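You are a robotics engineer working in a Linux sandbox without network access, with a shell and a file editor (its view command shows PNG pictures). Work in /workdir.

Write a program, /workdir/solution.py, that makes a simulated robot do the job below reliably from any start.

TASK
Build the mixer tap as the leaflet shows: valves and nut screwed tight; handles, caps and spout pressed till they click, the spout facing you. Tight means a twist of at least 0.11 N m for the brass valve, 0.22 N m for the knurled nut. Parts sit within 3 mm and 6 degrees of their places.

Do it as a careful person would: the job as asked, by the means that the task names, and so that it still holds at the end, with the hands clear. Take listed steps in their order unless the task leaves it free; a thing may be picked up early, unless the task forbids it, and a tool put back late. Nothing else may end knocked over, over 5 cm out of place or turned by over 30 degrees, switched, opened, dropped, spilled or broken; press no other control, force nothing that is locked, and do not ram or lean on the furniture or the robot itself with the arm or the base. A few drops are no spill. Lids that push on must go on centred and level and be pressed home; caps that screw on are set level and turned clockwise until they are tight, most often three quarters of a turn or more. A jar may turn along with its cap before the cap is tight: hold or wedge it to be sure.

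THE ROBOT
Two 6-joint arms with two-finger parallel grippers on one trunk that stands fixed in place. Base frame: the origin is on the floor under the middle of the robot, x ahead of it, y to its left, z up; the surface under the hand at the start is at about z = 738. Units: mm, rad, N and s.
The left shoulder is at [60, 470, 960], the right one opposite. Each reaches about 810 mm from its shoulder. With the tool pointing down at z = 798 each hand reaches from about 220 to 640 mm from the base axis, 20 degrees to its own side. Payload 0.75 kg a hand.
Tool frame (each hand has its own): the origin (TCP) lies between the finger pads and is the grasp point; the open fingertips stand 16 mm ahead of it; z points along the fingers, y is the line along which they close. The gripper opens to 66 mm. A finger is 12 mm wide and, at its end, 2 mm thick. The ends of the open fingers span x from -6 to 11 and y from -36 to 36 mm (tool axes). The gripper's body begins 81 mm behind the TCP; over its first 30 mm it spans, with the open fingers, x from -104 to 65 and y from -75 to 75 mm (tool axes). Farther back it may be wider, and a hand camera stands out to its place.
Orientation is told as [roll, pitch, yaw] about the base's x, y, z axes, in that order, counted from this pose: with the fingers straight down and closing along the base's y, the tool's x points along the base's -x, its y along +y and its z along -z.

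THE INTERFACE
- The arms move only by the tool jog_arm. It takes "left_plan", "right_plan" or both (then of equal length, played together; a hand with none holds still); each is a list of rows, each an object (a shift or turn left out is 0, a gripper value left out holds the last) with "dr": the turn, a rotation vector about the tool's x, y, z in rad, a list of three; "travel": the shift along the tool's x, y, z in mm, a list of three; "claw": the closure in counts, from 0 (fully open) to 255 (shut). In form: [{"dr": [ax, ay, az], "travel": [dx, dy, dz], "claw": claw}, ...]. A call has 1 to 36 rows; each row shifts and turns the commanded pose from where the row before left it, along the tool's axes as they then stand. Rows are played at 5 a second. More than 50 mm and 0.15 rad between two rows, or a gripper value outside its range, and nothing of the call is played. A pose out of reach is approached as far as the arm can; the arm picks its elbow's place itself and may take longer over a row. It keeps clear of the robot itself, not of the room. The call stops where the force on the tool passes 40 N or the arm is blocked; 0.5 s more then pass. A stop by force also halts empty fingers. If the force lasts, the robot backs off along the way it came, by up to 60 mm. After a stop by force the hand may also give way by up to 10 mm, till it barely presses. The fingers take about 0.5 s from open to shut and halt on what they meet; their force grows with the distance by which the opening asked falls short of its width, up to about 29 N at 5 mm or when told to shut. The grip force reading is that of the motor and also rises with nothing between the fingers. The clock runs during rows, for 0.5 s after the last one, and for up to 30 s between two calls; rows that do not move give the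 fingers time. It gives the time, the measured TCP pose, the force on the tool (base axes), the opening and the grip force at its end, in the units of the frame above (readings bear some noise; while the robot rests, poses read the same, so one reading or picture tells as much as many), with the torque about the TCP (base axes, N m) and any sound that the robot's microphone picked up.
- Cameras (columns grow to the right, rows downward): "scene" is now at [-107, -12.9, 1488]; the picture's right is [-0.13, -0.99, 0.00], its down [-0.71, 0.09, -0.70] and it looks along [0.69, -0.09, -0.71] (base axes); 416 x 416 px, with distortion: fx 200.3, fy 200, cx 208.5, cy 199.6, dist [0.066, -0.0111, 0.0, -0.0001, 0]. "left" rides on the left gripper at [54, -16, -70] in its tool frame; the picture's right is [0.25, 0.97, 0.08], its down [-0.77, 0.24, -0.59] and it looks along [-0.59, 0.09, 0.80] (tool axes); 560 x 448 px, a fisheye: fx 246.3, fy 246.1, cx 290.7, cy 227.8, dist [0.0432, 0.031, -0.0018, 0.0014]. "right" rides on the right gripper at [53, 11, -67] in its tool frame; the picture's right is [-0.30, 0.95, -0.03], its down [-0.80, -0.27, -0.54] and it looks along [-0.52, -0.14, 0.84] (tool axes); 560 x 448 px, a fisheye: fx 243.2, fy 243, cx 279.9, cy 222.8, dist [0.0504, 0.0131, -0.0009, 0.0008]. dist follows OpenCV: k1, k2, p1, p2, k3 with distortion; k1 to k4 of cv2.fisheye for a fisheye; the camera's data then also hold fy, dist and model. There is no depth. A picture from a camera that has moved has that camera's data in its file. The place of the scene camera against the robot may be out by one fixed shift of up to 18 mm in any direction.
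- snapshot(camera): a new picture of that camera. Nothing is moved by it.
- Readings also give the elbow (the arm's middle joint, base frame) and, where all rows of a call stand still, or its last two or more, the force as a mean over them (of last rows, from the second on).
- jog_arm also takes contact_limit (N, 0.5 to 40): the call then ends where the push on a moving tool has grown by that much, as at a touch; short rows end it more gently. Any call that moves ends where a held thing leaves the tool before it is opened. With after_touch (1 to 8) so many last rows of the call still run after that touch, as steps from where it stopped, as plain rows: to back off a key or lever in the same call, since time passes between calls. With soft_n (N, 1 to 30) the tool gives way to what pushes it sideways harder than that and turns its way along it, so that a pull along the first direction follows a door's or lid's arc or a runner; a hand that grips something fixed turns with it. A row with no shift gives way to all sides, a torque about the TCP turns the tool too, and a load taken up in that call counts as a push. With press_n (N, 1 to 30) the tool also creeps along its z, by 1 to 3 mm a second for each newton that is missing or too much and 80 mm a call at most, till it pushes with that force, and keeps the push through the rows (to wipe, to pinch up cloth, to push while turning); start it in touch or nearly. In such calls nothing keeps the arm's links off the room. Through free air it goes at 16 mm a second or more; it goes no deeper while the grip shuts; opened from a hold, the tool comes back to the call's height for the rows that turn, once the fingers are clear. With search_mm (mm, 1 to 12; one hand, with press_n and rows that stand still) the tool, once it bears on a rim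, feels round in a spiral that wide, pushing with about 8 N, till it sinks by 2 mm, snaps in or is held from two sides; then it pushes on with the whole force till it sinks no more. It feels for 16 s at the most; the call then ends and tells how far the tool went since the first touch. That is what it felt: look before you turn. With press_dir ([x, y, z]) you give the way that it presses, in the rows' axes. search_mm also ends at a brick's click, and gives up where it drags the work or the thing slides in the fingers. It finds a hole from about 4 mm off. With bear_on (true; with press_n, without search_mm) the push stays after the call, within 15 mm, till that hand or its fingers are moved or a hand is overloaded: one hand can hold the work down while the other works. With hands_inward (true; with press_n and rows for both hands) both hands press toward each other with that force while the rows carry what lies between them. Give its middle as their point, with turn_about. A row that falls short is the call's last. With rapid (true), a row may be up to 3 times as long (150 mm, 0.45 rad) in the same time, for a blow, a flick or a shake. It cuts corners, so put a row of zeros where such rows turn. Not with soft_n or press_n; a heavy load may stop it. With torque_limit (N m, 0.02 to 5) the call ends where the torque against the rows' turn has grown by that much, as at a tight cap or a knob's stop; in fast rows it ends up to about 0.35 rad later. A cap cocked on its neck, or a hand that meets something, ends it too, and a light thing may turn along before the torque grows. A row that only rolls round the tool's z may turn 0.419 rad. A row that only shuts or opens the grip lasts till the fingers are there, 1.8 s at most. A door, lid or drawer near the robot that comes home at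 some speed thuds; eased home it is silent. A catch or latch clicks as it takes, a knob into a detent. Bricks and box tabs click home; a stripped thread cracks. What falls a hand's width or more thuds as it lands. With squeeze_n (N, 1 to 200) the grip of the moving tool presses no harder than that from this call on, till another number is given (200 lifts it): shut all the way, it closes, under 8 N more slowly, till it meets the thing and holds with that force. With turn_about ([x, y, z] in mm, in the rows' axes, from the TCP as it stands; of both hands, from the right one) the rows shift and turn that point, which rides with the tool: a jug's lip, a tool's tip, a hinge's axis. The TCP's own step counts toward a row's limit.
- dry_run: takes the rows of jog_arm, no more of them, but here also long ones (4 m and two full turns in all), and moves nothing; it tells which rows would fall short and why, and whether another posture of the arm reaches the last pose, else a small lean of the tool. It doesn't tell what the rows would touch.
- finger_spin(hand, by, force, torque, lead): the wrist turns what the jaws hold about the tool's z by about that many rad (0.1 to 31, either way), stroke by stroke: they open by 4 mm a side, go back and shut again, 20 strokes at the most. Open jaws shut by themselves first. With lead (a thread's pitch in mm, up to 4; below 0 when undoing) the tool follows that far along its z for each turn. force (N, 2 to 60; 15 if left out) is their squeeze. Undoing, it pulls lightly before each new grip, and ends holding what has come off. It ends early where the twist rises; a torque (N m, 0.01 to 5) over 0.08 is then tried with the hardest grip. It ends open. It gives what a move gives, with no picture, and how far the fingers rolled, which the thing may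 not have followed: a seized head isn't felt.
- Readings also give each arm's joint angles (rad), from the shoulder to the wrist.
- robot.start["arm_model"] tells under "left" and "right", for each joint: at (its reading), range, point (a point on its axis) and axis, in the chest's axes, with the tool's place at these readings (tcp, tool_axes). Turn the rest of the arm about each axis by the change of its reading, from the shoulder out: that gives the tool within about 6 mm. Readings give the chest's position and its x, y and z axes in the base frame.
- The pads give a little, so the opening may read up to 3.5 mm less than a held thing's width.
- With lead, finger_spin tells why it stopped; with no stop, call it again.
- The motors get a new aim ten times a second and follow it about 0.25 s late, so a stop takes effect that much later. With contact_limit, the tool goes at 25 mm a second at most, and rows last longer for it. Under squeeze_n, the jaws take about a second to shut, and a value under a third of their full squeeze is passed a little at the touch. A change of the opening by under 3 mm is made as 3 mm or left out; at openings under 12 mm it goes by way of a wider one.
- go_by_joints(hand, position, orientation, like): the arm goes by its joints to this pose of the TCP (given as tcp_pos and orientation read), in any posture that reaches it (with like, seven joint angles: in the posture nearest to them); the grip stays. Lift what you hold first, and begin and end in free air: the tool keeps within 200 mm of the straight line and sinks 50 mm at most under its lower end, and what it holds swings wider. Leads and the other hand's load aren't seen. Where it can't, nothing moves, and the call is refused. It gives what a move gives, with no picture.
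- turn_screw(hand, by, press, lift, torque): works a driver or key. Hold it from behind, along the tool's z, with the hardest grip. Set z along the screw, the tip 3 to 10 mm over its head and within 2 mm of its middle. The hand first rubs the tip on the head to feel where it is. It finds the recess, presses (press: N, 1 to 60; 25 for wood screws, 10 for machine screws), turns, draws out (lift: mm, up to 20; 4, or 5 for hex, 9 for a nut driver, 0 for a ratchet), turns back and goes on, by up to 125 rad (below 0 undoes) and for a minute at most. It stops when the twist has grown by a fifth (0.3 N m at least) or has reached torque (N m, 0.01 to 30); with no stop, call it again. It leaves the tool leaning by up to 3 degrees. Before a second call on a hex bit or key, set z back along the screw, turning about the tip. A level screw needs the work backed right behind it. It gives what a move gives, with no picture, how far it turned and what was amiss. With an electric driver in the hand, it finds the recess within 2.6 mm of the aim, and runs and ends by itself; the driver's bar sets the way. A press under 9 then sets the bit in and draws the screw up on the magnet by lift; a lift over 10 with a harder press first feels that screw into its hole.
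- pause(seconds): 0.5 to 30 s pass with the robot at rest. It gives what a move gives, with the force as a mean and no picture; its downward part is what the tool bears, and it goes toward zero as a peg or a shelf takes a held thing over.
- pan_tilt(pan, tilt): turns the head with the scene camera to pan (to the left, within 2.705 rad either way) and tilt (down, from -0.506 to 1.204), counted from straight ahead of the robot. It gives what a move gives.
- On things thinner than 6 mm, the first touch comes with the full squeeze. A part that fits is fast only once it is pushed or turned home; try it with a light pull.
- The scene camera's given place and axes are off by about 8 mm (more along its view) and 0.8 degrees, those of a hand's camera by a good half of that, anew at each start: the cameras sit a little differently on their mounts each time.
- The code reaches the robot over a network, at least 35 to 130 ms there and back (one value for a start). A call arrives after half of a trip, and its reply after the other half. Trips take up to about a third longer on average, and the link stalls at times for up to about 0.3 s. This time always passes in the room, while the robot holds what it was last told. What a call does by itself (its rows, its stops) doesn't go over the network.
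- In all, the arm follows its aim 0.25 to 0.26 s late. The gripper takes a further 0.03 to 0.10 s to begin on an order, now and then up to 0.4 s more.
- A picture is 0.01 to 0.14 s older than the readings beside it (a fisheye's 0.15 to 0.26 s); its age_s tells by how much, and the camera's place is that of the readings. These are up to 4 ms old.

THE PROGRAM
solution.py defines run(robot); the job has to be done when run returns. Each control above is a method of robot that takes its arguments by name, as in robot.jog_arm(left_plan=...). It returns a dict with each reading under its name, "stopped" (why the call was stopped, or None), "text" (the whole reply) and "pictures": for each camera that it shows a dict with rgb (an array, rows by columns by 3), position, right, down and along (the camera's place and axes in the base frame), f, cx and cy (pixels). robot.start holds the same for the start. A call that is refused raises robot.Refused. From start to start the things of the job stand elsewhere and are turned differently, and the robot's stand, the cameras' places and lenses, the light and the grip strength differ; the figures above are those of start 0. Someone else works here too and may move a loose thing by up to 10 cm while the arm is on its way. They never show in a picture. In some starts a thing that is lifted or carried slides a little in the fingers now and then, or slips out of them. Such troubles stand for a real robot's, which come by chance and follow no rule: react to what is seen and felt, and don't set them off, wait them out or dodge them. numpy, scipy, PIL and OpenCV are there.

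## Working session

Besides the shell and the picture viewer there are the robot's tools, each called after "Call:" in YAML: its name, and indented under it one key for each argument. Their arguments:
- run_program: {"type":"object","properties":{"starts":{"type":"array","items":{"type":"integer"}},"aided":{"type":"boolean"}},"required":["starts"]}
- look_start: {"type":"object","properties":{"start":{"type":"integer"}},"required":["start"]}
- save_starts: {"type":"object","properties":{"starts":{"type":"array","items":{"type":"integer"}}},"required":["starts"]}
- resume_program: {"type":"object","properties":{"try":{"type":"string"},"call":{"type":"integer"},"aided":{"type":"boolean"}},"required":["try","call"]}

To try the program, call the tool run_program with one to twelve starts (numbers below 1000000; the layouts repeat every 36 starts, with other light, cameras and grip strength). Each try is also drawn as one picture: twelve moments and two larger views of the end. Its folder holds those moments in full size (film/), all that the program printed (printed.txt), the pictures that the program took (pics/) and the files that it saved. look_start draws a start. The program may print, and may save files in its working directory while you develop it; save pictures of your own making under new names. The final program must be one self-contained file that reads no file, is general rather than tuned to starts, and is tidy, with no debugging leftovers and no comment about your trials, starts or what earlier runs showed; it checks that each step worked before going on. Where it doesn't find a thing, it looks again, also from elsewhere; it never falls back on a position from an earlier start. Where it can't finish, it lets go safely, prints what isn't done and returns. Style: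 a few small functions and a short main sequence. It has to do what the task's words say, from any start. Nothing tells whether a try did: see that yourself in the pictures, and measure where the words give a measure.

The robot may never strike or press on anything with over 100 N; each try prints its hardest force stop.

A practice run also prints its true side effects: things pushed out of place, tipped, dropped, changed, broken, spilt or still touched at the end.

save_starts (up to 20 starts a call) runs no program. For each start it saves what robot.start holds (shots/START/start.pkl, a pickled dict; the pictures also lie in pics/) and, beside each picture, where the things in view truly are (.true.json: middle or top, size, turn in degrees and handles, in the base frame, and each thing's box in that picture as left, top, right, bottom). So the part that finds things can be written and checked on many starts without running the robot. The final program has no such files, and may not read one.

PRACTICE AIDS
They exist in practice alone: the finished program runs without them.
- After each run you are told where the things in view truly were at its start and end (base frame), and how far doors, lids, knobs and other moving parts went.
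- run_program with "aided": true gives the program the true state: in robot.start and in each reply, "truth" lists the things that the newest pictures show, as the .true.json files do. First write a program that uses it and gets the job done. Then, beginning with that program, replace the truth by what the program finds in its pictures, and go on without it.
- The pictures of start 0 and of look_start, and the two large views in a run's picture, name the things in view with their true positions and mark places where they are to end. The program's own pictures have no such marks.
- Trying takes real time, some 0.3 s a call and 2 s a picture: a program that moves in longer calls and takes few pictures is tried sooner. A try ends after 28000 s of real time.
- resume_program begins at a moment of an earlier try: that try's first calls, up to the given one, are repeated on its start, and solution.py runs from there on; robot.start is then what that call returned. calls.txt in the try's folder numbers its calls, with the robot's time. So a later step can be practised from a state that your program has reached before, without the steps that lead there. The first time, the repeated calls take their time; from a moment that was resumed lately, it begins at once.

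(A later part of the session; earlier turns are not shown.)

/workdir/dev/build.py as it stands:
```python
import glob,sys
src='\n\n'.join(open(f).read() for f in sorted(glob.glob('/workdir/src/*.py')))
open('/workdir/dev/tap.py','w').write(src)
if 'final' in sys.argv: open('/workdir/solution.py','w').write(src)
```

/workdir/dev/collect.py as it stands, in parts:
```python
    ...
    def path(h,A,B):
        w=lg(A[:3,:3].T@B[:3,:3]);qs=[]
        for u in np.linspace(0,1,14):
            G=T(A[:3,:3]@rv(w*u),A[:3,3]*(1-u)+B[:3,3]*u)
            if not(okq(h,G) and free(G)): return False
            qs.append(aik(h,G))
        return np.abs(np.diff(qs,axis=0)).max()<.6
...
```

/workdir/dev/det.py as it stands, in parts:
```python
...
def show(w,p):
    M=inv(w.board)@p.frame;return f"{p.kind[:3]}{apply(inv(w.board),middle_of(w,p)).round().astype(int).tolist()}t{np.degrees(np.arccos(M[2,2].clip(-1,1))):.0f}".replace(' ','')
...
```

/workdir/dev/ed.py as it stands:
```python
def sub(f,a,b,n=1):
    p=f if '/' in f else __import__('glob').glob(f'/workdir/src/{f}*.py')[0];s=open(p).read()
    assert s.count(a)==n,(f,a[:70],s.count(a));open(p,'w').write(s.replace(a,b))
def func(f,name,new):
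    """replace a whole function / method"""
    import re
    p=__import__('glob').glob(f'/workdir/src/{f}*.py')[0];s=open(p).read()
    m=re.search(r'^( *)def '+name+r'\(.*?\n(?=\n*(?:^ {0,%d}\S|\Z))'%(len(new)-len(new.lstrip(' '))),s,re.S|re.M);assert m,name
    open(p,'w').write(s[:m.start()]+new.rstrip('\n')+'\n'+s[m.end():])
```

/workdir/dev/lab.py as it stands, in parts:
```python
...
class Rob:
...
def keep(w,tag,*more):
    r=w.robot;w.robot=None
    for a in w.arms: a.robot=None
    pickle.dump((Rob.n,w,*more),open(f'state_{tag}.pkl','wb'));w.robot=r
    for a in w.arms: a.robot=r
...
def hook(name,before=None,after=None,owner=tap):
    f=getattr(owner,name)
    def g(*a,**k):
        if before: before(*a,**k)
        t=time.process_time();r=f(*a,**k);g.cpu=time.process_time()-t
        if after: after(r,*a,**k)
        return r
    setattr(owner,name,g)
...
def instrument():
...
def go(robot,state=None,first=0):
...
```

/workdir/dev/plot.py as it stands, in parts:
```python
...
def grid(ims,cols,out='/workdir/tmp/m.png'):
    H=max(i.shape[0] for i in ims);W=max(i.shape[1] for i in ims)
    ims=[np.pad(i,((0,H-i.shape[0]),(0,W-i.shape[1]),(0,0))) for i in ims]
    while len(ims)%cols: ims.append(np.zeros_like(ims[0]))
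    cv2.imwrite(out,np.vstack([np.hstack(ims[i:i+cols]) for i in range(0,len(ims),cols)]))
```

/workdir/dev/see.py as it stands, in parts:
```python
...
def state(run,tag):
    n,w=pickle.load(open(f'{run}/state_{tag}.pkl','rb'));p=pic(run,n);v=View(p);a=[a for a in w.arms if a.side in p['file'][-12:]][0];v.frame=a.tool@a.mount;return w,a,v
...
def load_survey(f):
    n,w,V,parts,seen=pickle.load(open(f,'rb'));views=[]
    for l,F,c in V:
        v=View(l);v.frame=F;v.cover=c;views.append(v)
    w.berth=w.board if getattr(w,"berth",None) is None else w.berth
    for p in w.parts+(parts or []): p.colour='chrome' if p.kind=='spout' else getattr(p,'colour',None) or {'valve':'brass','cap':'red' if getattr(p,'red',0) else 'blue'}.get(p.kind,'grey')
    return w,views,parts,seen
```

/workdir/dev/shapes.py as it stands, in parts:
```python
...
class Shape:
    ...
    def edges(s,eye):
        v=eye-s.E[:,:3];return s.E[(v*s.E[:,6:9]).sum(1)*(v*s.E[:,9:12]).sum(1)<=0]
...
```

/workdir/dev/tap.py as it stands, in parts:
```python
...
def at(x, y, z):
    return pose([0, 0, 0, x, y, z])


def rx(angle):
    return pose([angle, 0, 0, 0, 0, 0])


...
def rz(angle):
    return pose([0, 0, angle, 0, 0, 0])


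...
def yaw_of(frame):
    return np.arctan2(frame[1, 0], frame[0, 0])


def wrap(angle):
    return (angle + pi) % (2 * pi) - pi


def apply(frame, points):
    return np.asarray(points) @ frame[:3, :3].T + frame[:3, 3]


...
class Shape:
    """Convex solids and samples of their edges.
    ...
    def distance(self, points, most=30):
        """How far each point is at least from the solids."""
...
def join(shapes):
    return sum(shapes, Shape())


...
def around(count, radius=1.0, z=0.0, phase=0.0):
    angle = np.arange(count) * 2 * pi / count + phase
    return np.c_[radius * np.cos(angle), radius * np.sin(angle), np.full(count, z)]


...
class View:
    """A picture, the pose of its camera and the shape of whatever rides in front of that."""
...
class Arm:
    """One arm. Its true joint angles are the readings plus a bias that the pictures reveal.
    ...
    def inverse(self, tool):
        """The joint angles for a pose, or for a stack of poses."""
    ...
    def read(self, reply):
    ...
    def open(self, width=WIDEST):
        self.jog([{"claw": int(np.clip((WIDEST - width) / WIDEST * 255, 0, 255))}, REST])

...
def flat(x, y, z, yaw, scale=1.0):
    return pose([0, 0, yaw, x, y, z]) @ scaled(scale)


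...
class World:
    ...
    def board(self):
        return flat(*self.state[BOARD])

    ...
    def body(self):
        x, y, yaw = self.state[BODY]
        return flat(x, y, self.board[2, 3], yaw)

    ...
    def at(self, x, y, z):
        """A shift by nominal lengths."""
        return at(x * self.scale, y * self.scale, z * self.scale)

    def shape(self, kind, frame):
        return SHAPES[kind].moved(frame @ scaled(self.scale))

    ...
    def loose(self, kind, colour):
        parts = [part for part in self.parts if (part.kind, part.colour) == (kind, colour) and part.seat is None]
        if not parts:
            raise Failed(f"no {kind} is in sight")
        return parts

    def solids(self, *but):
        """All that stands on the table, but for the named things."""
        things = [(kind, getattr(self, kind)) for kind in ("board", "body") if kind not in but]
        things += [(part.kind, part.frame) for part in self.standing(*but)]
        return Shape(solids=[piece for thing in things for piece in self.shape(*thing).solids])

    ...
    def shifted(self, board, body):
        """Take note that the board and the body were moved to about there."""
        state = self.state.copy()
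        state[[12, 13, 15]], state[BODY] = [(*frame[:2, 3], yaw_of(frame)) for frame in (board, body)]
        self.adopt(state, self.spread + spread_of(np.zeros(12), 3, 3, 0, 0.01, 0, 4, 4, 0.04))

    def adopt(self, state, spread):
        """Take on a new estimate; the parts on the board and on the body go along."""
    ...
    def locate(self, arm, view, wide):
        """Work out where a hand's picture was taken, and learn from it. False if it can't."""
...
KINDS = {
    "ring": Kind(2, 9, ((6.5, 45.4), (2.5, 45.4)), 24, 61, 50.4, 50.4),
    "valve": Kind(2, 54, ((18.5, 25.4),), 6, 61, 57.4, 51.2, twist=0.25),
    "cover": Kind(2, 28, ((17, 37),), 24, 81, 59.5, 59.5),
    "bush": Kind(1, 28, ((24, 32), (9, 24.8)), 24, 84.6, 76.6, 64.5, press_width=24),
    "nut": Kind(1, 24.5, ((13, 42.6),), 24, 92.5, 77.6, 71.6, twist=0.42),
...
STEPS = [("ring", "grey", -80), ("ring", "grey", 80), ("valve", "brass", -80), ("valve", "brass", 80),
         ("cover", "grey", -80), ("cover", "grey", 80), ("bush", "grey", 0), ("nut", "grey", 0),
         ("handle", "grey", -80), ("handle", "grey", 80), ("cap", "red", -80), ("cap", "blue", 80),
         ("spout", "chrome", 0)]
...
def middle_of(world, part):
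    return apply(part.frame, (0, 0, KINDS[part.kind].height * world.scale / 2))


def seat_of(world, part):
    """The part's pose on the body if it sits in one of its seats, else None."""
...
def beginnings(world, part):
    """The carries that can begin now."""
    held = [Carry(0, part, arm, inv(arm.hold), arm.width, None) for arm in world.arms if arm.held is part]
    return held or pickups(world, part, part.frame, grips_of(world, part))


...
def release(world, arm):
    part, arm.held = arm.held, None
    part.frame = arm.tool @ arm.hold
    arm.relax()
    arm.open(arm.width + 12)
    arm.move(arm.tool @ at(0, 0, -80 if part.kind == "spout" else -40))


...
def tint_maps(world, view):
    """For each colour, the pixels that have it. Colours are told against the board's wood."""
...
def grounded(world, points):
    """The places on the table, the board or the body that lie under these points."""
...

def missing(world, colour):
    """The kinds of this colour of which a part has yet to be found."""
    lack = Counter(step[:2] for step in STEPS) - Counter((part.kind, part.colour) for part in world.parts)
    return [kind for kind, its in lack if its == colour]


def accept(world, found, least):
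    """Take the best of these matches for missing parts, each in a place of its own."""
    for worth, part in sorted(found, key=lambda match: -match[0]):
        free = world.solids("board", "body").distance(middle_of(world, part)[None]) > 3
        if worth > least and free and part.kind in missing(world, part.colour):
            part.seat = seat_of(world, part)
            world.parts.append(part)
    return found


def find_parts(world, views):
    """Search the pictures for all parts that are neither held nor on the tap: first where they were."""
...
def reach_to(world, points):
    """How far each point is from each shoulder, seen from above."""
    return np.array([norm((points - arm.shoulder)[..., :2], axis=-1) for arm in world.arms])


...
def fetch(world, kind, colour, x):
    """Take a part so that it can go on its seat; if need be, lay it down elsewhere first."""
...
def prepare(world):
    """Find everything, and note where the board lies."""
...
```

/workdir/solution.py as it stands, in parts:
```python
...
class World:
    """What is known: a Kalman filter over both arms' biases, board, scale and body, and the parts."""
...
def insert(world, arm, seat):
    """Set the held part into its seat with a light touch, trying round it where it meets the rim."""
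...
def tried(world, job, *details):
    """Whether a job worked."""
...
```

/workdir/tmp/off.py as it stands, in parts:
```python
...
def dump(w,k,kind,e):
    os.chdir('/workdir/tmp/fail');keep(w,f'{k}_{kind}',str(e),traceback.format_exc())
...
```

View /workdir/runs/034_start108/film.png

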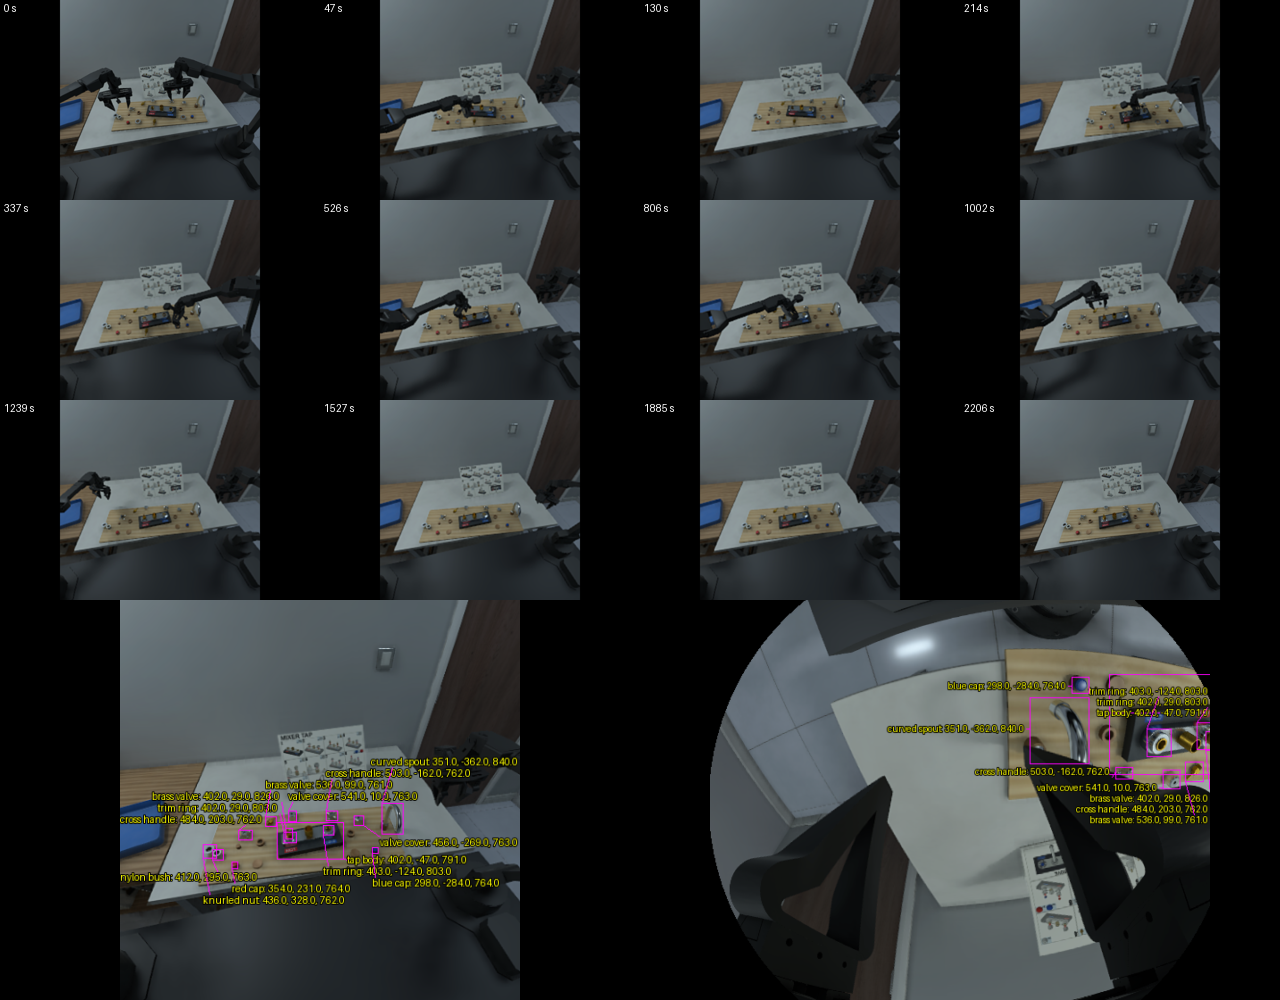

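```bash
cd /workdir && cat tmp/off.py; ls tmp; ls shots | wc -l; head -c 600 runs/034_start108/calls.txt
```

```text
import sys,time;sys.path[:0]=['/workdir/dev','/workdir/tmp']
from lab import *
from layouts import things
class R:
    def __init__(s,k): s.start=pickle.load(open(f'/workdir/shots/{k}/start.pkl','rb'));s.seen=things(k)
def fake(k):
    r=R(k);w=World(r);b=[t for t in r.seen if t['name']=='tap parts board'][0];o=[t for t in r.seen if t['name']=='tap body'][0];s=b['size'][0]/780
    w.state[12:]=*b['centre'][:2],b['foot_top_z'][0]+12*s,np.radians(b['yaw']),s,*o['centre'][:2],np.radians(o['yaw']);w.parts=true_parts(w);w.berth=w.board
    for a in w.arms: a.angles=a.aim=a.inverse(a.home)
    return w
class V: located=True
def follow(a,path,push=None):
    z=a.tool[2,3];a.angles=a.aim=np.array(path[-1])
    if push and push<0: a.angles=a.aim=a.inverse(at(0,0,z-a.tool[2,3])@a.tool)
    if (np.abs(np.diff(path,axis=0))>.6).any(): LOG.append('JUMP')
Arm.follow=follow;tap.watch=lambda *a:None;Arm.jog=lambda *a,**k:None;Arm.anchor=lambda a:None;World.look=lambda *a,**k:V;tap.refit=lambda *a:1;tap.refit_hold=lambda *a:1
Arm.open=lambda a,w=66:setattr(a,'width',min(w,66));Arm.shut=lambda a:setattr(a,'width',getattr(a,'next',50))
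hook('pick',before=lambda w,c:(setattr(c.arm,'next',c.width-1),LOG.append(f'{c.part.kind[:2]}{c.arm.side[0].upper()}{lean(c.part.frame@c.grip)}/{lean(c.frame@c.grip)}')))
def ra(a,path,push): follow(a,path)
Arm.rows_along=ra;R.jog_arm=lambda *a,**k:None;rd=Arm.read;Arm.read=lambda a,r:r and rd(a,r)
hook('slide_board',after=lambda r,w,g:LOG.append(f'SL{(inv(w.berth)@g)[:2,3].round().astype(int).tolist()}'.replace(' ','')));hook('carry_body',before=lambda w,f:LOG.append(f'T{np.degrees(yaw_of(inv(f[0])@f[-1])):.0f}m{norm((f[0]-f[-1])[:2,3]):.0f}r{reach_to(w,f[:,:3,3]).min(0).max():.0f}'))
hook('winding',after=lambda r,*a:LOG.append(f'W{len(r)}'),owner=Route)
hook('put_down',after=lambda *a:LOG.append('>'))
def dump(w,k,kind,e):
    os.chdir('/workdir/tmp/fail');keep(w,f'{k}_{kind}',str(e),traceback.format_exc())
def one(k):
    global LOG;LOG=[];w=fake(k);t=time.process_time()
    try: tap.swing_spout(w);LOG.append("SW"*int(abs(wrap(yaw_of(inv(w.board)@[p for p in w.parts if p.kind=="spout"][0].frame)))>1));tap.face_front(w);LOG.append(f'yaw{np.degrees(w.state[19]):.0f}');abs(wrap(w.state[19]+pi/2))>.25 and dump(w,k,'yaw','')
    except Failed as e: LOG.append(f'FAIL({e})');dump(w,k,'body',e)
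    for kind,x in STEPS:
        try:
            a,seat=tap.fetch(w,kind,x);p=a.held;insert(w,a,seat);release(w,a);p.seat=seat@w.at(0,0,KINDS[kind].level-KINDS[kind].rest);p.frame=w.body@p.seat
        except Failed as e:
            LOG.append(f'FAIL({kind} {str(e)[-14:]}'+''.join(f' @{(inv(w.body)@p.frame)[:2,3].round()} d{min(norm((p.frame[:3,3]-a.shoulder)[:2]) for a in w.arms):.0f}' for p in w.parts if p.kind==kind and p.seat is None)+')')
            dump(w,k,kind,e)
            for a in w.arms: a.held=None;a.angles=a.inverse(a.home)
    try: tap.put_back(w)
    except Failed as e: LOG.append(f'FAIL({e})');dump(w,k,'back',e)
    return f'{k} '+' '.join(l.replace('0/0','') if l[3:]=='0/0' else l for l in LOG)+f' {time.process_time()-t:.0f}s'
if __name__=='__main__':
    os.system('rm -rf /workdir/tmp/fail;mkdir /workdir/tmp/fail')
    from multiprocessing import Pool
    for l in Pool(2).imap(one,[int(a) for a in sys.argv[1:]] or range(36)): print(l,flush=True)
    import see,glob
    F=sorted(glob.glob('/workdir/tmp/fail/*'));F and see.grid([see.top(pickle.load(open(f,'rb'))[1],f[24:-4]+' '+pickle.load(open(f,'rb'))[2]) for f in F[:15]],3)
a.py
a.txt
b.txt
ba0.pkl
ba10.pkl
ba16.pkl
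ba28.pkl
ba3.pkl
ba5.pkl
cov.py
e.py
fail
fing.py
fingers.pkl
h.py
h1.py
h2.py
h_body_walk.py
hold.py
k1.py
k2.py
k3.py
kin.pkl
lay0.png
lay1.png
layouts.py
list.py
m.png
m2.png
m_handle.png
m_spout.png
m_valve.png
mont.py
mounts.pkl
off.py
off.txt
prof
q.py
r0.png
r1.png
r1.py
r2.py
s17.pkl
shapefit.py
sv
sv_old
t1.py
t2.py
t3.py
t4.py
v.py
w1.py
w2.py
w3.py
walk.py
36
1 0.8 s go_by_joints
2 3.8 s jog_arm
3 4.9 s jog_arm
4 5.0 s snapshot
5 6.2 s jog_arm
6 6.2 s snapshot
7 7.4 s jog_arm
8 7.5 s snapshot
9 8.5 s go_by_joints
10 11.3 s jog_arm
11 12.4 s jog_arm
12 12.5 s snapshot
13 14.1 s jog_arm
14 14.1 s snapshot
15 15.3 s jog_arm
16 15.4 s snapshot
17 15.6 s snapshot
18 20.9 s jog_arm
19 20.9 s snapshot
20 23.5 s jog_arm
21 23.6 s snapshot
22 26.5 s jog_arm
23 26.5 s snapshot
24 28.9 s jog_arm
25 29.0 s snapshot
26 33.2 s jog_arm
27 33.3 s snapshot
28 36.2 s jog_arm
29 36.3 s snapshot
30 40.5 s jog_arm
31 40.6 s snapshot
32 43.1 s jog_arm
33 43.2 s snapshot
```

```bash
cd /workdir && cat > dev/stub_prep.py <<'E'
import sys;sys.path.insert(0,'/workdir/dev')
import lab,tap
def run(robot):
    lab.instrument();w=tap.World(lab.Rob(robot));tap.tried(w,tap.prepare)
E
cp dev/stub_prep.py solution.py; cat dev/det.py
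```

```text
from see import *
import time,sys
def show(w,p):
    M=inv(w.board)@p.frame;return f"{p.kind[:3]}{apply(inv(w.board),middle_of(w,p)).round().astype(int).tolist()}t{np.degrees(np.arccos(M[2,2].clip(-1,1))):.0f}".replace(' ','')
tilt=lambda p:np.degrees(np.arccos(p.frame[2,2].clip(-1,1)))
if __name__=='__main__':
    for f in sys.argv[1:]:
        w,V,parts,seen=load_survey(f);t=time.time()
        for v in V: v.tints=tint_maps(w,v)
        F=find_parts(w,V);M={id(p):m for m,p in F};bad=[];mar=[]
        for p in parts:
            h=min(w.parts,key=lambda h:norm(middle_of(w,h)-middle_of(w,p)));d=norm(middle_of(w,h)-middle_of(w,p))
            if id(h) not in M and d<20: continue
            if (h.kind,h.colour)!=(p.kind,p.colour) or d>7 or abs(tilt(h)-tilt(p))>8: bad.append(f'{show(w,p)}->{show(w,h)}')
            riv=max([(m,f'{q.kind[:3]}t{tilt(q):.0f}') for m,q in F if (norm(middle_of(w,q)-middle_of(w,h))<20 and (q.kind!=h.kind or q.frame[:3,2]@h.frame[:3,2]<.8)) or (q.kind==h.kind and min(norm(middle_of(w,q)-middle_of(w,o)) for o in w.parts)>20)]+[(0,'')])
            mar.append((M.get(id(h),0)-riv[0],f'{h.kind[:3]}{M.get(id(h),0):.2f}>{riv[1]}'))
        print(f[10:-4],round(time.time()-t),'s min',' '.join(f'{m:.2f}{k[:3]}' for m,k in sorted((M[id(p)],p.kind) for p in w.parts if id(p) in M)[:2]),'| margins',' '.join(f'{m:.2f}:{s}' for m,s in sorted(mar)[:3]),'BAD' if bad else '',*bad)
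```

Call:
run_program:
  starts: [108]
  aided: true

```text
start 108: the program ran to its end; ended at 104 s after 70 calls; force stops 0; side effects: none; picture: runs/035_start108/film.png
truly, at the start (base frame, mm): tap body middle [472.0, -117.0, 791.0], turned -107.0 degrees; trim ring middle [416.0, 85.0, 762.0], turned -97.0 degrees; valve cover middle [610.0, -61.0, 763.0], turned 89.0 degrees; trim ring middle [374.0, -277.0, 762.0], turned -97.0 degrees; valve cover middle [523.0, -340.0, 763.0], turned -20.0 degrees; nylon bush middle [483.0, 225.0, 763.0], turned -135.0 degrees; brass valve middle [381.0, -39.0, 761.0], turned -107.0 degrees; cross handle middle [555.0, 133.0, 762.0], turned -59.0 degrees; red cap middle [425.0, 161.0, 764.0], turned -97.0 degrees; brass valve middle [606.0, 28.0, 761.0], turned 46.0 degrees; cross handle middle [571.0, -233.0, 762.0], turned 132.0 degrees; blue cap middle [365.0, -353.0, 764.0], turned -97.0 degrees; knurled nut middle [508.0, 257.0, 762.0], turned 158.0 degrees; curved spout middle [418.0, -431.0, 840.0], turned -97.0 degrees; tap parts board middle [485.0, -106.0, 759.0], turned -97.0 degrees
truly, at the end (base frame, mm): tap body middle [472.0, -117.0, 791.0], turned -107.0 degrees; trim ring middle [416.0, 85.0, 762.0], turned -97.0 degrees; valve cover middle [610.0, -61.0, 763.0], turned 89.0 degrees; trim ring middle [374.0, -277.0, 762.0], turned -97.0 degrees; valve cover middle [523.0, -340.0, 763.0], turned -20.0 degrees; nylon bush middle [483.0, 225.0, 763.0], turned -135.0 degrees; brass valve middle [381.0, -39.0, 761.0], turned -107.0 degrees; cross handle middle [555.0, 133.0, 762.0], turned -59.0 degrees; red cap middle [425.0, 161.0, 764.0], turned -97.0 degrees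; brass valve middle [606.0, 28.0, 761.0], turned 46.0 degrees; cross handle middle [571.0, -233.0, 762.0], turned 132.0 degrees; blue cap middle [365.0, -353.0, 764.0], turned -97.0 degrees; knurled nut middle [508.0, 257.0, 762.0], turned 158.0 degrees; curved spout middle [418.0, -431.0, 840.0], turned -97.0 degrees
```

```bash
cd /workdir && export OMP_NUM_THREADS=1 OPENBLAS_NUM_THREADS=1; cat runs/035_start108/out.txt; for k in 035_start108 032_start110 032_start137; do cp runs/$k/state_survey70.pkl tmp/sv/${k#*start}_70.pkl; done; ls tmp/sv; cd dev; python det.py ../tmp/sv/108_70.pkl
```

```text
[8] calibrate 0.94
[16] calibrate 0.86
[70] survey 26 [71. 78. 76. 69. 57. 61. 61. 70. 67. 71. 70. 69. 67. 70. 66. 73. 70. 55. 50. 56. 65. 70. 67. 62. 63. 62.] [ 483.1 -107.1  750.5   -1.7    1.   469.9 -115.2    4.4]
[70] found 13 spo0 bus67 rin62 han58 han51 nut60 cov52 rin68 cov51 val63t89 val63t91 cap89 cap92 cpu 20
101_70.pkl
108_70.pkl
110_70.pkl
137_70.pkl
45_70.pkl
52_70.pkl
59_70.pkl
64_70.pkl
68_70.pkl
74_70.pkl
80_70.pkl
89_70.pkl
92_70.pkl
108_70 23 s min 0.51han 0.51cov | margins 0.07:han0.51>hant176 0.11:han0.58>hant177 0.11:cov0.52>covt178 
```

```bash
cd /workdir && cat > solution.py <<'E'
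import sys;sys.path.insert(0,'/workdir/dev')
import lab,tap
def run(robot):
    def stop(r,w,a=0):
        if a==2: raise RuntimeError
    lab.hook('look_round',after=stop)
    lab.go(robot)
E
```

```text
(no output)
```

Call:
run_program:
  starts: [108]
  aided: true

```text
start 108: the program ran to its end; ended at 1858 s after 885 calls; force stops 0; side effects: none; picture: runs/036_start108/film.png
truly, at the start (base frame, mm): tap body middle [472.0, -117.0, 791.0], turned -107.0 degrees; trim ring middle [416.0, 85.0, 762.0], turned -97.0 degrees; valve cover middle [610.0, -61.0, 763.0], turned 89.0 degrees; trim ring middle [374.0, -277.0, 762.0], turned -97.0 degrees; valve cover middle [523.0, -340.0, 763.0], turned -20.0 degrees; nylon bush middle [483.0, 225.0, 763.0], turned -135.0 degrees; brass valve middle [381.0, -39.0, 761.0], turned -107.0 degrees; cross handle middle [555.0, 133.0, 762.0], turned -59.0 degrees; red cap middle [425.0, 161.0, 764.0], turned -97.0 degrees; brass valve middle [606.0, 28.0, 761.0], turned 46.0 degrees; cross handle middle [571.0, -233.0, 762.0], turned 132.0 degrees; blue cap middle [365.0, -353.0, 764.0], turned -97.0 degrees; knurled nut middle [508.0, 257.0, 762.0], turned 158.0 degrees; curved spout middle [418.0, -431.0, 840.0], turned -97.0 degrees; tap parts board middle [485.0, -106.0, 759.0], turned -97.0 degrees
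truly, at the end (base frame, mm): tap body middle [467.0, -112.0, 791.0], turned -90.0 degrees; trim ring middle [468.0, -35.0, 803.0], turned -112.0 degrees; valve cover middle [467.0, -36.0, 821.0], turned 95.0 degrees; trim ring middle [468.0, -189.0, 803.0], turned -96.0 degrees; valve cover middle [468.0, -188.0, 821.0], turned -2.0 degrees; cross handle middle [467.0, -35.0, 847.0], turned -90.0 degrees; red cap middle [467.0, -35.0, 862.0], turned -159.0 degrees; cross handle middle [467.0, -189.0, 847.0], turned -179.0 degrees; blue cap middle [467.0, -189.0, 862.0], turned 157.0 degrees; knurled nut middle [467.0, -112.0, 831.0], turned 135.0 degrees; curved spout middle [422.0, -112.0, 906.0], turned -90.0 degrees
```

```bash
cd /workdir; python dev/sum.py runs/036_*
```

```text
##### 036_start108 grip 33.0
   [70] found 13 spo0 bus73 rin62 han58 han49 nut64 cov52 rin70 cov50 val64t89 val65t91 cap89 cap93 cpu 20
 |[70]body slid turn17 slid |[154]ring L. lv2 |[183]ring R.. lv1 |[221]valve relay L17/20. L50/40. lv6 lv0 tw0.31 |[354]valve relay L16/10. L50/40. lv6 lv-0 tw0.48 |[452]cover L29/30. lv-0 |[485]cover R. lv1 |[517]bush L20/20. lv15 pushF36 lv0 |[569]nut L20/20. lv5 lv-1 tw0.47 |[667]handle L12/10.. pushT24 lv-1 y-1t0 |[713]handle R.. pushT16 lv1 y1t0 |[751]cap L. pushT25 lv-1 |[786]cap R. pushT13 lv3 |[817]spout R13/10. pushT18 lv-3 y0t0 slid
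   [885] END t 1857.6 cpu 105.46
```

Call:
save_starts:
  starts: [108]

```text
shots/108: start.pkl, pics/000_scene.true.json, pics/000_right.true.json, pics/000_left.true.json
```

```bash
cd /workdir && export OMP_NUM_THREADS=1 OPENBLAS_NUM_THREADS=1; ls runs/034_start108/pics | grep png | head -14 | tr '\n' ' '; ls runs/034_start108/pics | grep -c png; cat > dev/replay.py <<'E'
"""replay the first survey of a run without logging: python replay.py run start"""
from det import *
import tap
run,k=sys.argv[1],sys.argv[1].split('start')[1]
def load(f):
    p=json.load(open(f[:-3]+'json'));p['rgb']=cv2.imread(f)[...,::-1].copy();return p
F=sorted(glob.glob(f'{run}/pics/*.png'),key=lambda f:int(f.split('/')[-1].split('_')[0]));F=[f for f in F if '/000_' not in f]
class R:
    start=pickle.load(open(f'/workdir/shots/{k}/start.pkl','rb'));Refused=KeyError
    def snapshot(s,camera):
        f=F.pop(0);assert camera in f,(camera,f);p=load(f)
        for a in w.arms:
            if a.side==camera: a.angles=a.inverse(View(p).frame@inv(a.nominal))
        return {'pictures':{camera:p}}
w=World(R())
for a in w.arms: a.nominal=a.mount
Arm.jog=lambda *a,**k:None;Arm.anchor=lambda a:None;Arm.open=lambda a,x=66:setattr(a,'width',x);Arm.follow=lambda a,path,push=None:setattr(a,'angles',path[-1]-a.bias)
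fp=tap.find_parts
def find(w,V):
    r=w.robot;w.robot=None
    for a in w.arms: a.robot=None
    pickle.dump((0,w,[(v.lens,v.frame,v.cover) for v in V],None,None),open('/workdir/tmp/replay.pkl','wb'))
    M={id(p):m for m,p in fp(w,V)};print(w.state[12:],[f'{show(w,p)} {M.get(id(p),0):.2f}' for p in w.parts]);sys.exit()
tap.find_parts=find
prepare(w)
E
cd dev; python replay.py ../runs/034_start108
```

```text
000_left.png 000_right.png 000_scene.png 004_left.png 007_left.png 009_left.png 014_right.png 016_right.png 018_right.png 019_scene.png 022_left.png 024_left.png 027_left.png 029_left.png 431
[ 483.26 -107.54  750.63   -1.68    0.96  469.7  -115.62    4.41] ['spo[330,15,91]t3 0.00', 'bus[-329,-41,14]t0 0.68', 'rin[182,-91,11]t1 0.62', 'han[-245,43,12]t2 0.60', 'han[116,101,12]t2 0.52', 'cov[-59,119,14]t1 0.52', 'nut[-364,-20,12]t2 0.61', 'rin[-182,-91,12]t0 0.69', 'cov[226,64,14]t3 0.51', 'val[-55,-111,10]t89 0.59', 'val[-147,105,10]t91 0.67', 'cap[-258,-91,14]t1 0.89', 'cap[258,-91,14]t1 0.92']Traceback (most recent call last):
  File "/workdir/dev/tap.py", line 1824, in tried
    job(world, *details)
    ~~~^^^^^^^^^^^^^^^^^
  File "/workdir/dev/tap.py", line 1434, in look_round
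    find_parts(world, views)
    ~~~~~~~~~~^^^^^^^^^^^^^^
  File "/workdir/dev/replay.py", line 23, in find
    M={id(p):m for m,p in fp(w,V)};print(w.state[12:],[f'{show(w,p)} {M.get(id(p),0):.2f}' for p in w.parts]);sys.exit()
                                                                                                              ~~~~~~~~^^
SystemExit

During handling of the above exception, another exception occurred:

Traceback (most recent call last):
  File "/workdir/dev/replay.py", line 25, in <module>
    prepare(w)
    ~~~~~~~^^^
  File "/workdir/dev/tap.py", line 1848, in prepare
    if tried(world, look_round, attempt) and len(world.parts) == len(STEPS):
       ~~~~~^^^^^^^^^^^^^^^^^^^^^^^^^^^^
  File "/workdir/dev/tap.py", line 1825, in tried
    except (Failed, ValueError, world.robot.Refused) as trouble:
                                ^^^^^^^^^^^^^^^^^^^
AttributeError: 'NoneType' object has no attribute 'Refused'
```

```bash
cd /workdir/dev && export OMP_NUM_THREADS=1 OPENBLAS_NUM_THREADS=1; cat > ../tmp/a.py <<'E'
import sys;sys.path.insert(0,'/workdir/dev')
from det import *
run='/workdir/runs/034_start108'
def load(f):
    p=json.load(open(f[:-3]+'json'));p['rgb']=cv2.imread(f)[...,::-1].copy();return p
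F=sorted(glob.glob(f'{run}/pics/*.png'),key=lambda f:int(f.split('/')[-1].split('_')[0]))[3:]
S=''.join(f.split('_')[-1][0] for f in F);print(S[:140])
n,w,*_=pickle.load(open('/workdir/tmp/replay.pkl','rb'));w.berth=w.board
w0,V,_,_=load_survey('/workdir/tmp/replay.pkl')
for v in V: v.tints=tint_maps(w,v)
find_parts(w,V);A={a.side[0]:a for a in w.arms}
i0=S.index('l'*13+'r'*13,40)
w.shifted(flat(415,-36,750,np.radians(-96)),flat(402,-47,750,-pi/2))
for i in range(i0-40,i0+26):
    a=A[S[i]];v=View(load(F[i]));a.angles=a.inverse(v.frame@inv(a.nominal));ok=w.locate(a,v,True)
    if i%8==0: print(i,ok,round(v.fit.support,2),w.state[12:])
val=[p for p in w.parts if p.kind=='valve'];p=val[1]
val[0].seat=w.at(-80,0,51.2)
for r,x in zip(w.loose('ring','grey'),(-80,80)): r.seat=w.at(x,0,50.4)
w.adopt(w.state,w.spread);print([show(w,p) for p in val])
for dz in (0,-.5,-1,-1.5,-2,-3):
    F0=p.frame;p.frame=at(0,0,dz)@F0;print(dz,len(beginnings(w,p)),w.shape('valve',p.frame).edges[:,0,2].min()-w.board[2,3]);p.frame=F0
E
python ../tmp/a.py
```

```text
lllrrrslllllllllllllrrrrrrrrrrrrrlrlrrrlrlrlllllrrrrrllllllllllllllllllllllllrrrrrrrrrrrrrlllllllllllllrrrrrrrrrrrrrlllllllllllllrrrrrrrrrrr
24 False 0.12 [415.   -36.   750.63  -1.68   0.96 402.   -47.    -1.57]
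32 False 0.26 [415.   -36.   750.63  -1.68   0.96 402.   -47.    -1.57]
40 False 0.28 [415.   -36.   750.63  -1.68   0.96 402.   -47.    -1.57]
48 True 0.64 [413.89 -38.89 750.64  -1.67   0.96 401.2  -48.54  -1.55]
56 True 0.72 [413.49 -36.77 751.04  -1.67   0.96 398.46 -50.3   -1.55]
64 True 0.72 [413.37 -37.45 751.29  -1.68   0.96 399.56 -48.58  -1.56]
72 True 0.71 [413.26 -36.82 751.07  -1.67   0.96 399.32 -48.34  -1.56]
80 True 0.67 [413.35 -37.42 750.85  -1.67   0.96 401.75 -46.99  -1.55]
88 True 0.63 [413.97 -37.47 750.61  -1.67   0.96 401.16 -44.81  -1.56]
['val[-66,-21,75]t0', 'val[-147,105,10]t91']
0 0 -1.9843401719865597
-0.5 0 -2.4843401719865597
-1 0 -2.9843401719865597
-1.5 0 -3.4843401719865597
-2 0 -3.9843401719865597
-3 0 -4.98434017198656
```

```bash
cd /workdir && export OMP_NUM_THREADS=1 OPENBLAS_NUM_THREADS=1; cat > tmp/e.py <<'E'
import sys,re;sys.path.insert(0,'dev')
from ed import *
sub('g2','''def missing(world, colour):''','''def settled(world, part):
    """The nearest pose in which a part can truly lie: square on what is under it, a valve on one of its flats."""
    middle, axis = middle_of(world, part), part.frame[:3, 2]
    heading, tilt = rz(np.arctan2(axis[0], -axis[1])), np.arctan2(norm(axis[:2]), axis[2])
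    roll = 0 if part.kind == "valve" and abs(axis[2]) < 0.7 else yaw_of(inv(heading @ rx(tilt)) @ part.frame)
    tilt -= wrap(4 * tilt) / 4 * (abs(wrap(4 * tilt)) < 0.36)
    frame = at(*middle) @ heading @ rx(tilt) @ rz(roll) @ world.at(0, 0, -KINDS[part.kind].height / 2)
    gap = world.shape(part.kind, frame).edges[:, 0, 2].min() - grounded(world, [middle])[0, 2]
    return at(0, 0, -gap * (abs(gap) < 4)) @ frame


def missing(world, colour):''')
sub('g2','''            part.seat = seat_of(world, part)
''','''            part.seat = seat_of(world, part)
            if part.seat is None and part.kind != "spout":
                part.frame = settled(world, part)
''')
sub('tmp/off.py','for kind,x in STEPS:','for kind,colour,x in STEPS:\n        os.chdir("/workdir/tmp/st");keep(w,f"{k}_{kind}_{x}")')
sub('tmp/off.py','tap.fetch(w,kind,x)','tap.fetch(w,kind,colour,x)')
E
python tmp/e.py && python dev/build.py; mkdir -p tmp/st; python tmp/off.py > tmp/off.txt 2>&1; grep -c . tmp/off.txt; grep -E 'FAIL|JUMP|Error' tmp/off.txt | cut -c1-400
```

```text
36
18  nuL10/10 > SL[-150,-60] yaw-97 riL riR vaR > vaR50/40 FAIL(valve ve is in sight) coL coR buL10/10 nuR10/10 haL haR caL caR20/20 spR3/0 W74 SL[0,0] 22s
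```

```bash
cd /workdir && export OMP_NUM_THREADS=1 OPENBLAS_NUM_THREADS=1; cat > tmp/mc.py <<'E'
from off import *
import off,glob,zlib
def case(a):
    f,seed=a;off.LOG=[];k,kind,x=f[:-4].split('_')[-3:];x=int(x);w=pickle.load(open(f,'rb'))[1];w.robot=R(int(k));rg=np.random.default_rng(zlib.crc32(f.encode())+seed)
    colour=[c for n,c,p in STEPS if (n,p)==(kind,x)][0]
    try: p=w.loose(kind,colour)[0]
    except Failed: return
    if kind=='spout' or len(w.loose(kind,colour))>1: return
    F=p.frame;m=middle_of(w,p)
    for _ in range(300):
        d=around(1,rg.uniform(30,100),phase=rg.uniform(0,7))[0];p.frame=at(*m+d)@rz(rg.normal(0,.4))@at(*-m)@F
        P_=w.shape(kind,p.frame).edges[:,0];g=grounded(w,P_)[:,2];p.frame=at(0,0,g.max()-P_[:,2].min())@p.frame;P_=w.shape(kind,p.frame).edges[:,0];t=apply(inv(w.berth),P_)
        if np.ptp(g)<1 and g.max()<w.board[2,3]+1 and Shape(solids=w.solids(p).solids[1:]).distance(P_).min()>8 and t[:,1].min()>-195 and t[:,1].max()<180: break
    else: return
    tag=f'{k}_{kind}{x}_{seed}';t=time.process_time();os.chdir('/workdir/tmp/fail')
    try:
        a,seat=tap.fetch(w,kind,colour,x);insert(w,a,seat);release(w,a);p.seat=seat;p.frame=w.body@seat
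        return 'ok '+tag+' '+' '.join(off.LOG)
    except Failed as e:
        keep(w,tag,str(e)[-22:]);return f'FAIL {tag} {e} {off.LOG} reach {reach_to(w,middle_of(w,p)).min():.0f}'
if __name__=='__main__':
    os.system('rm -rf /workdir/tmp/fail;mkdir /workdir/tmp/fail')
    from multiprocessing import Pool
    J=[(f,s) for s in range(int(sys.argv[1]),int(sys.argv[2])) for f in sorted(glob.glob('/workdir/tmp/st/*.pkl'))] if sys.argv[1].isdigit() else [('/workdir/tmp/st/state_%s_%s_%s.pkl'%m[:3],int(m[3])) for m in __import__('re').findall(r'FAIL (\d+)_([a-z]+)(-?\d+)_(\d+)',open(sys.argv[1]).read())]
    for l in Pool(2).imap(case,J): l and print(l,flush=True)
    import see
    F=sorted(glob.glob('/workdir/tmp/fail/*'));F and see.grid([see.top(pickle.load(open(f,'rb'))[1],f[24:-4]+' '+pickle.load(open(f,'rb'))[2]) for f in F[:12]],3)
E
timeout 570 python tmp/mc.py 0 1 > tmp/mc.txt 2>&1; grep -c . tmp/mc.txt; grep -v '^ok' tmp/mc.txt | cut -c1-200; cat dev/plot.py | head -20
```

```text
288
FAIL 11_cap80_0 the cap can't be taken where it lies [] reach 308
FAIL 12_valve80_0 the valve can't be taken where it lies [] reach 233
FAIL 18_cap80_0 the cap can't be taken where it lies [] reach 289
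FAIL 24_cap80_0 the cap can't be taken where it lies [] reach 368
FAIL 34_cap80_0 the cap can't be taken where it lies [] reach 236
FAIL 35_cap80_0 the cap can't be taken where it lies [] reach 200
import numpy as np,cv2
COL=[(200,0,0),(0,0,220),(0,150,0),(0,140,220),(160,0,160),(120,120,0),(0,0,0)]
def panel(series,title='',W=380,H=260,lines=True):
    im=np.full((H,W,3),255,'u1');xs=np.concatenate([np.asarray(s[0],float) for s in series]);ys=np.concatenate([np.asarray(s[1],float) for s in series])
    x0,x1,y0,y1=xs.min(),xs.max()+1e-9,ys.min(),ys.max()+1e-9
    P=lambda x,y:(int(40+(x-x0)/(x1-x0)*(W-50)),int(H-20-(y-y0)/(y1-y0)*(H-40)))
    if y0<0<y1: cv2.line(im,P(x0,0),P(x1,0),(200,200,200))
    if x0<0<x1: cv2.line(im,P(0,y0),P(0,y1),(200,200,200))
    for k,(x,y) in enumerate(series):
        pts=[P(a,b) for a,b in zip(x,y)]
        if lines: cv2.polylines(im,[np.array(pts)],False,COL[k%7],1,cv2.LINE_AA)
        for p in pts: cv2.circle(im,p,2,COL[k%7],-1)
    for t,p in((title,(60,12)),(f'{y1:.3g}',(0,24)),(f'{y0:.3g}',(0,H-20)),(f'{x0:.3g}',(30,H-4)),(f'{x1:.3g}',(W-45,H-4))): cv2.putText(im,t,p,0,.4,(0,0,0),1,cv2.LINE_AA)
    cv2.rectangle(im,(0,0),(W-1,H-1),(180,180,180));return im
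def grid(ims,cols,out='/workdir/tmp/m.png'):
    H=max(i.shape[0] for i in ims);W=max(i.shape[1] for i in ims)
    ims=[np.pad(i,((0,H-i.shape[0]),(0,W-i.shape[1]),(0,0))) for i in ims]
    while len(ims)%cols: ims.append(np.zeros_like(ims[0]))
    cv2.imwrite(out,np.vstack([np.hstack(ims[i:i+cols]) for i in range(0,len(ims),cols)]))
```

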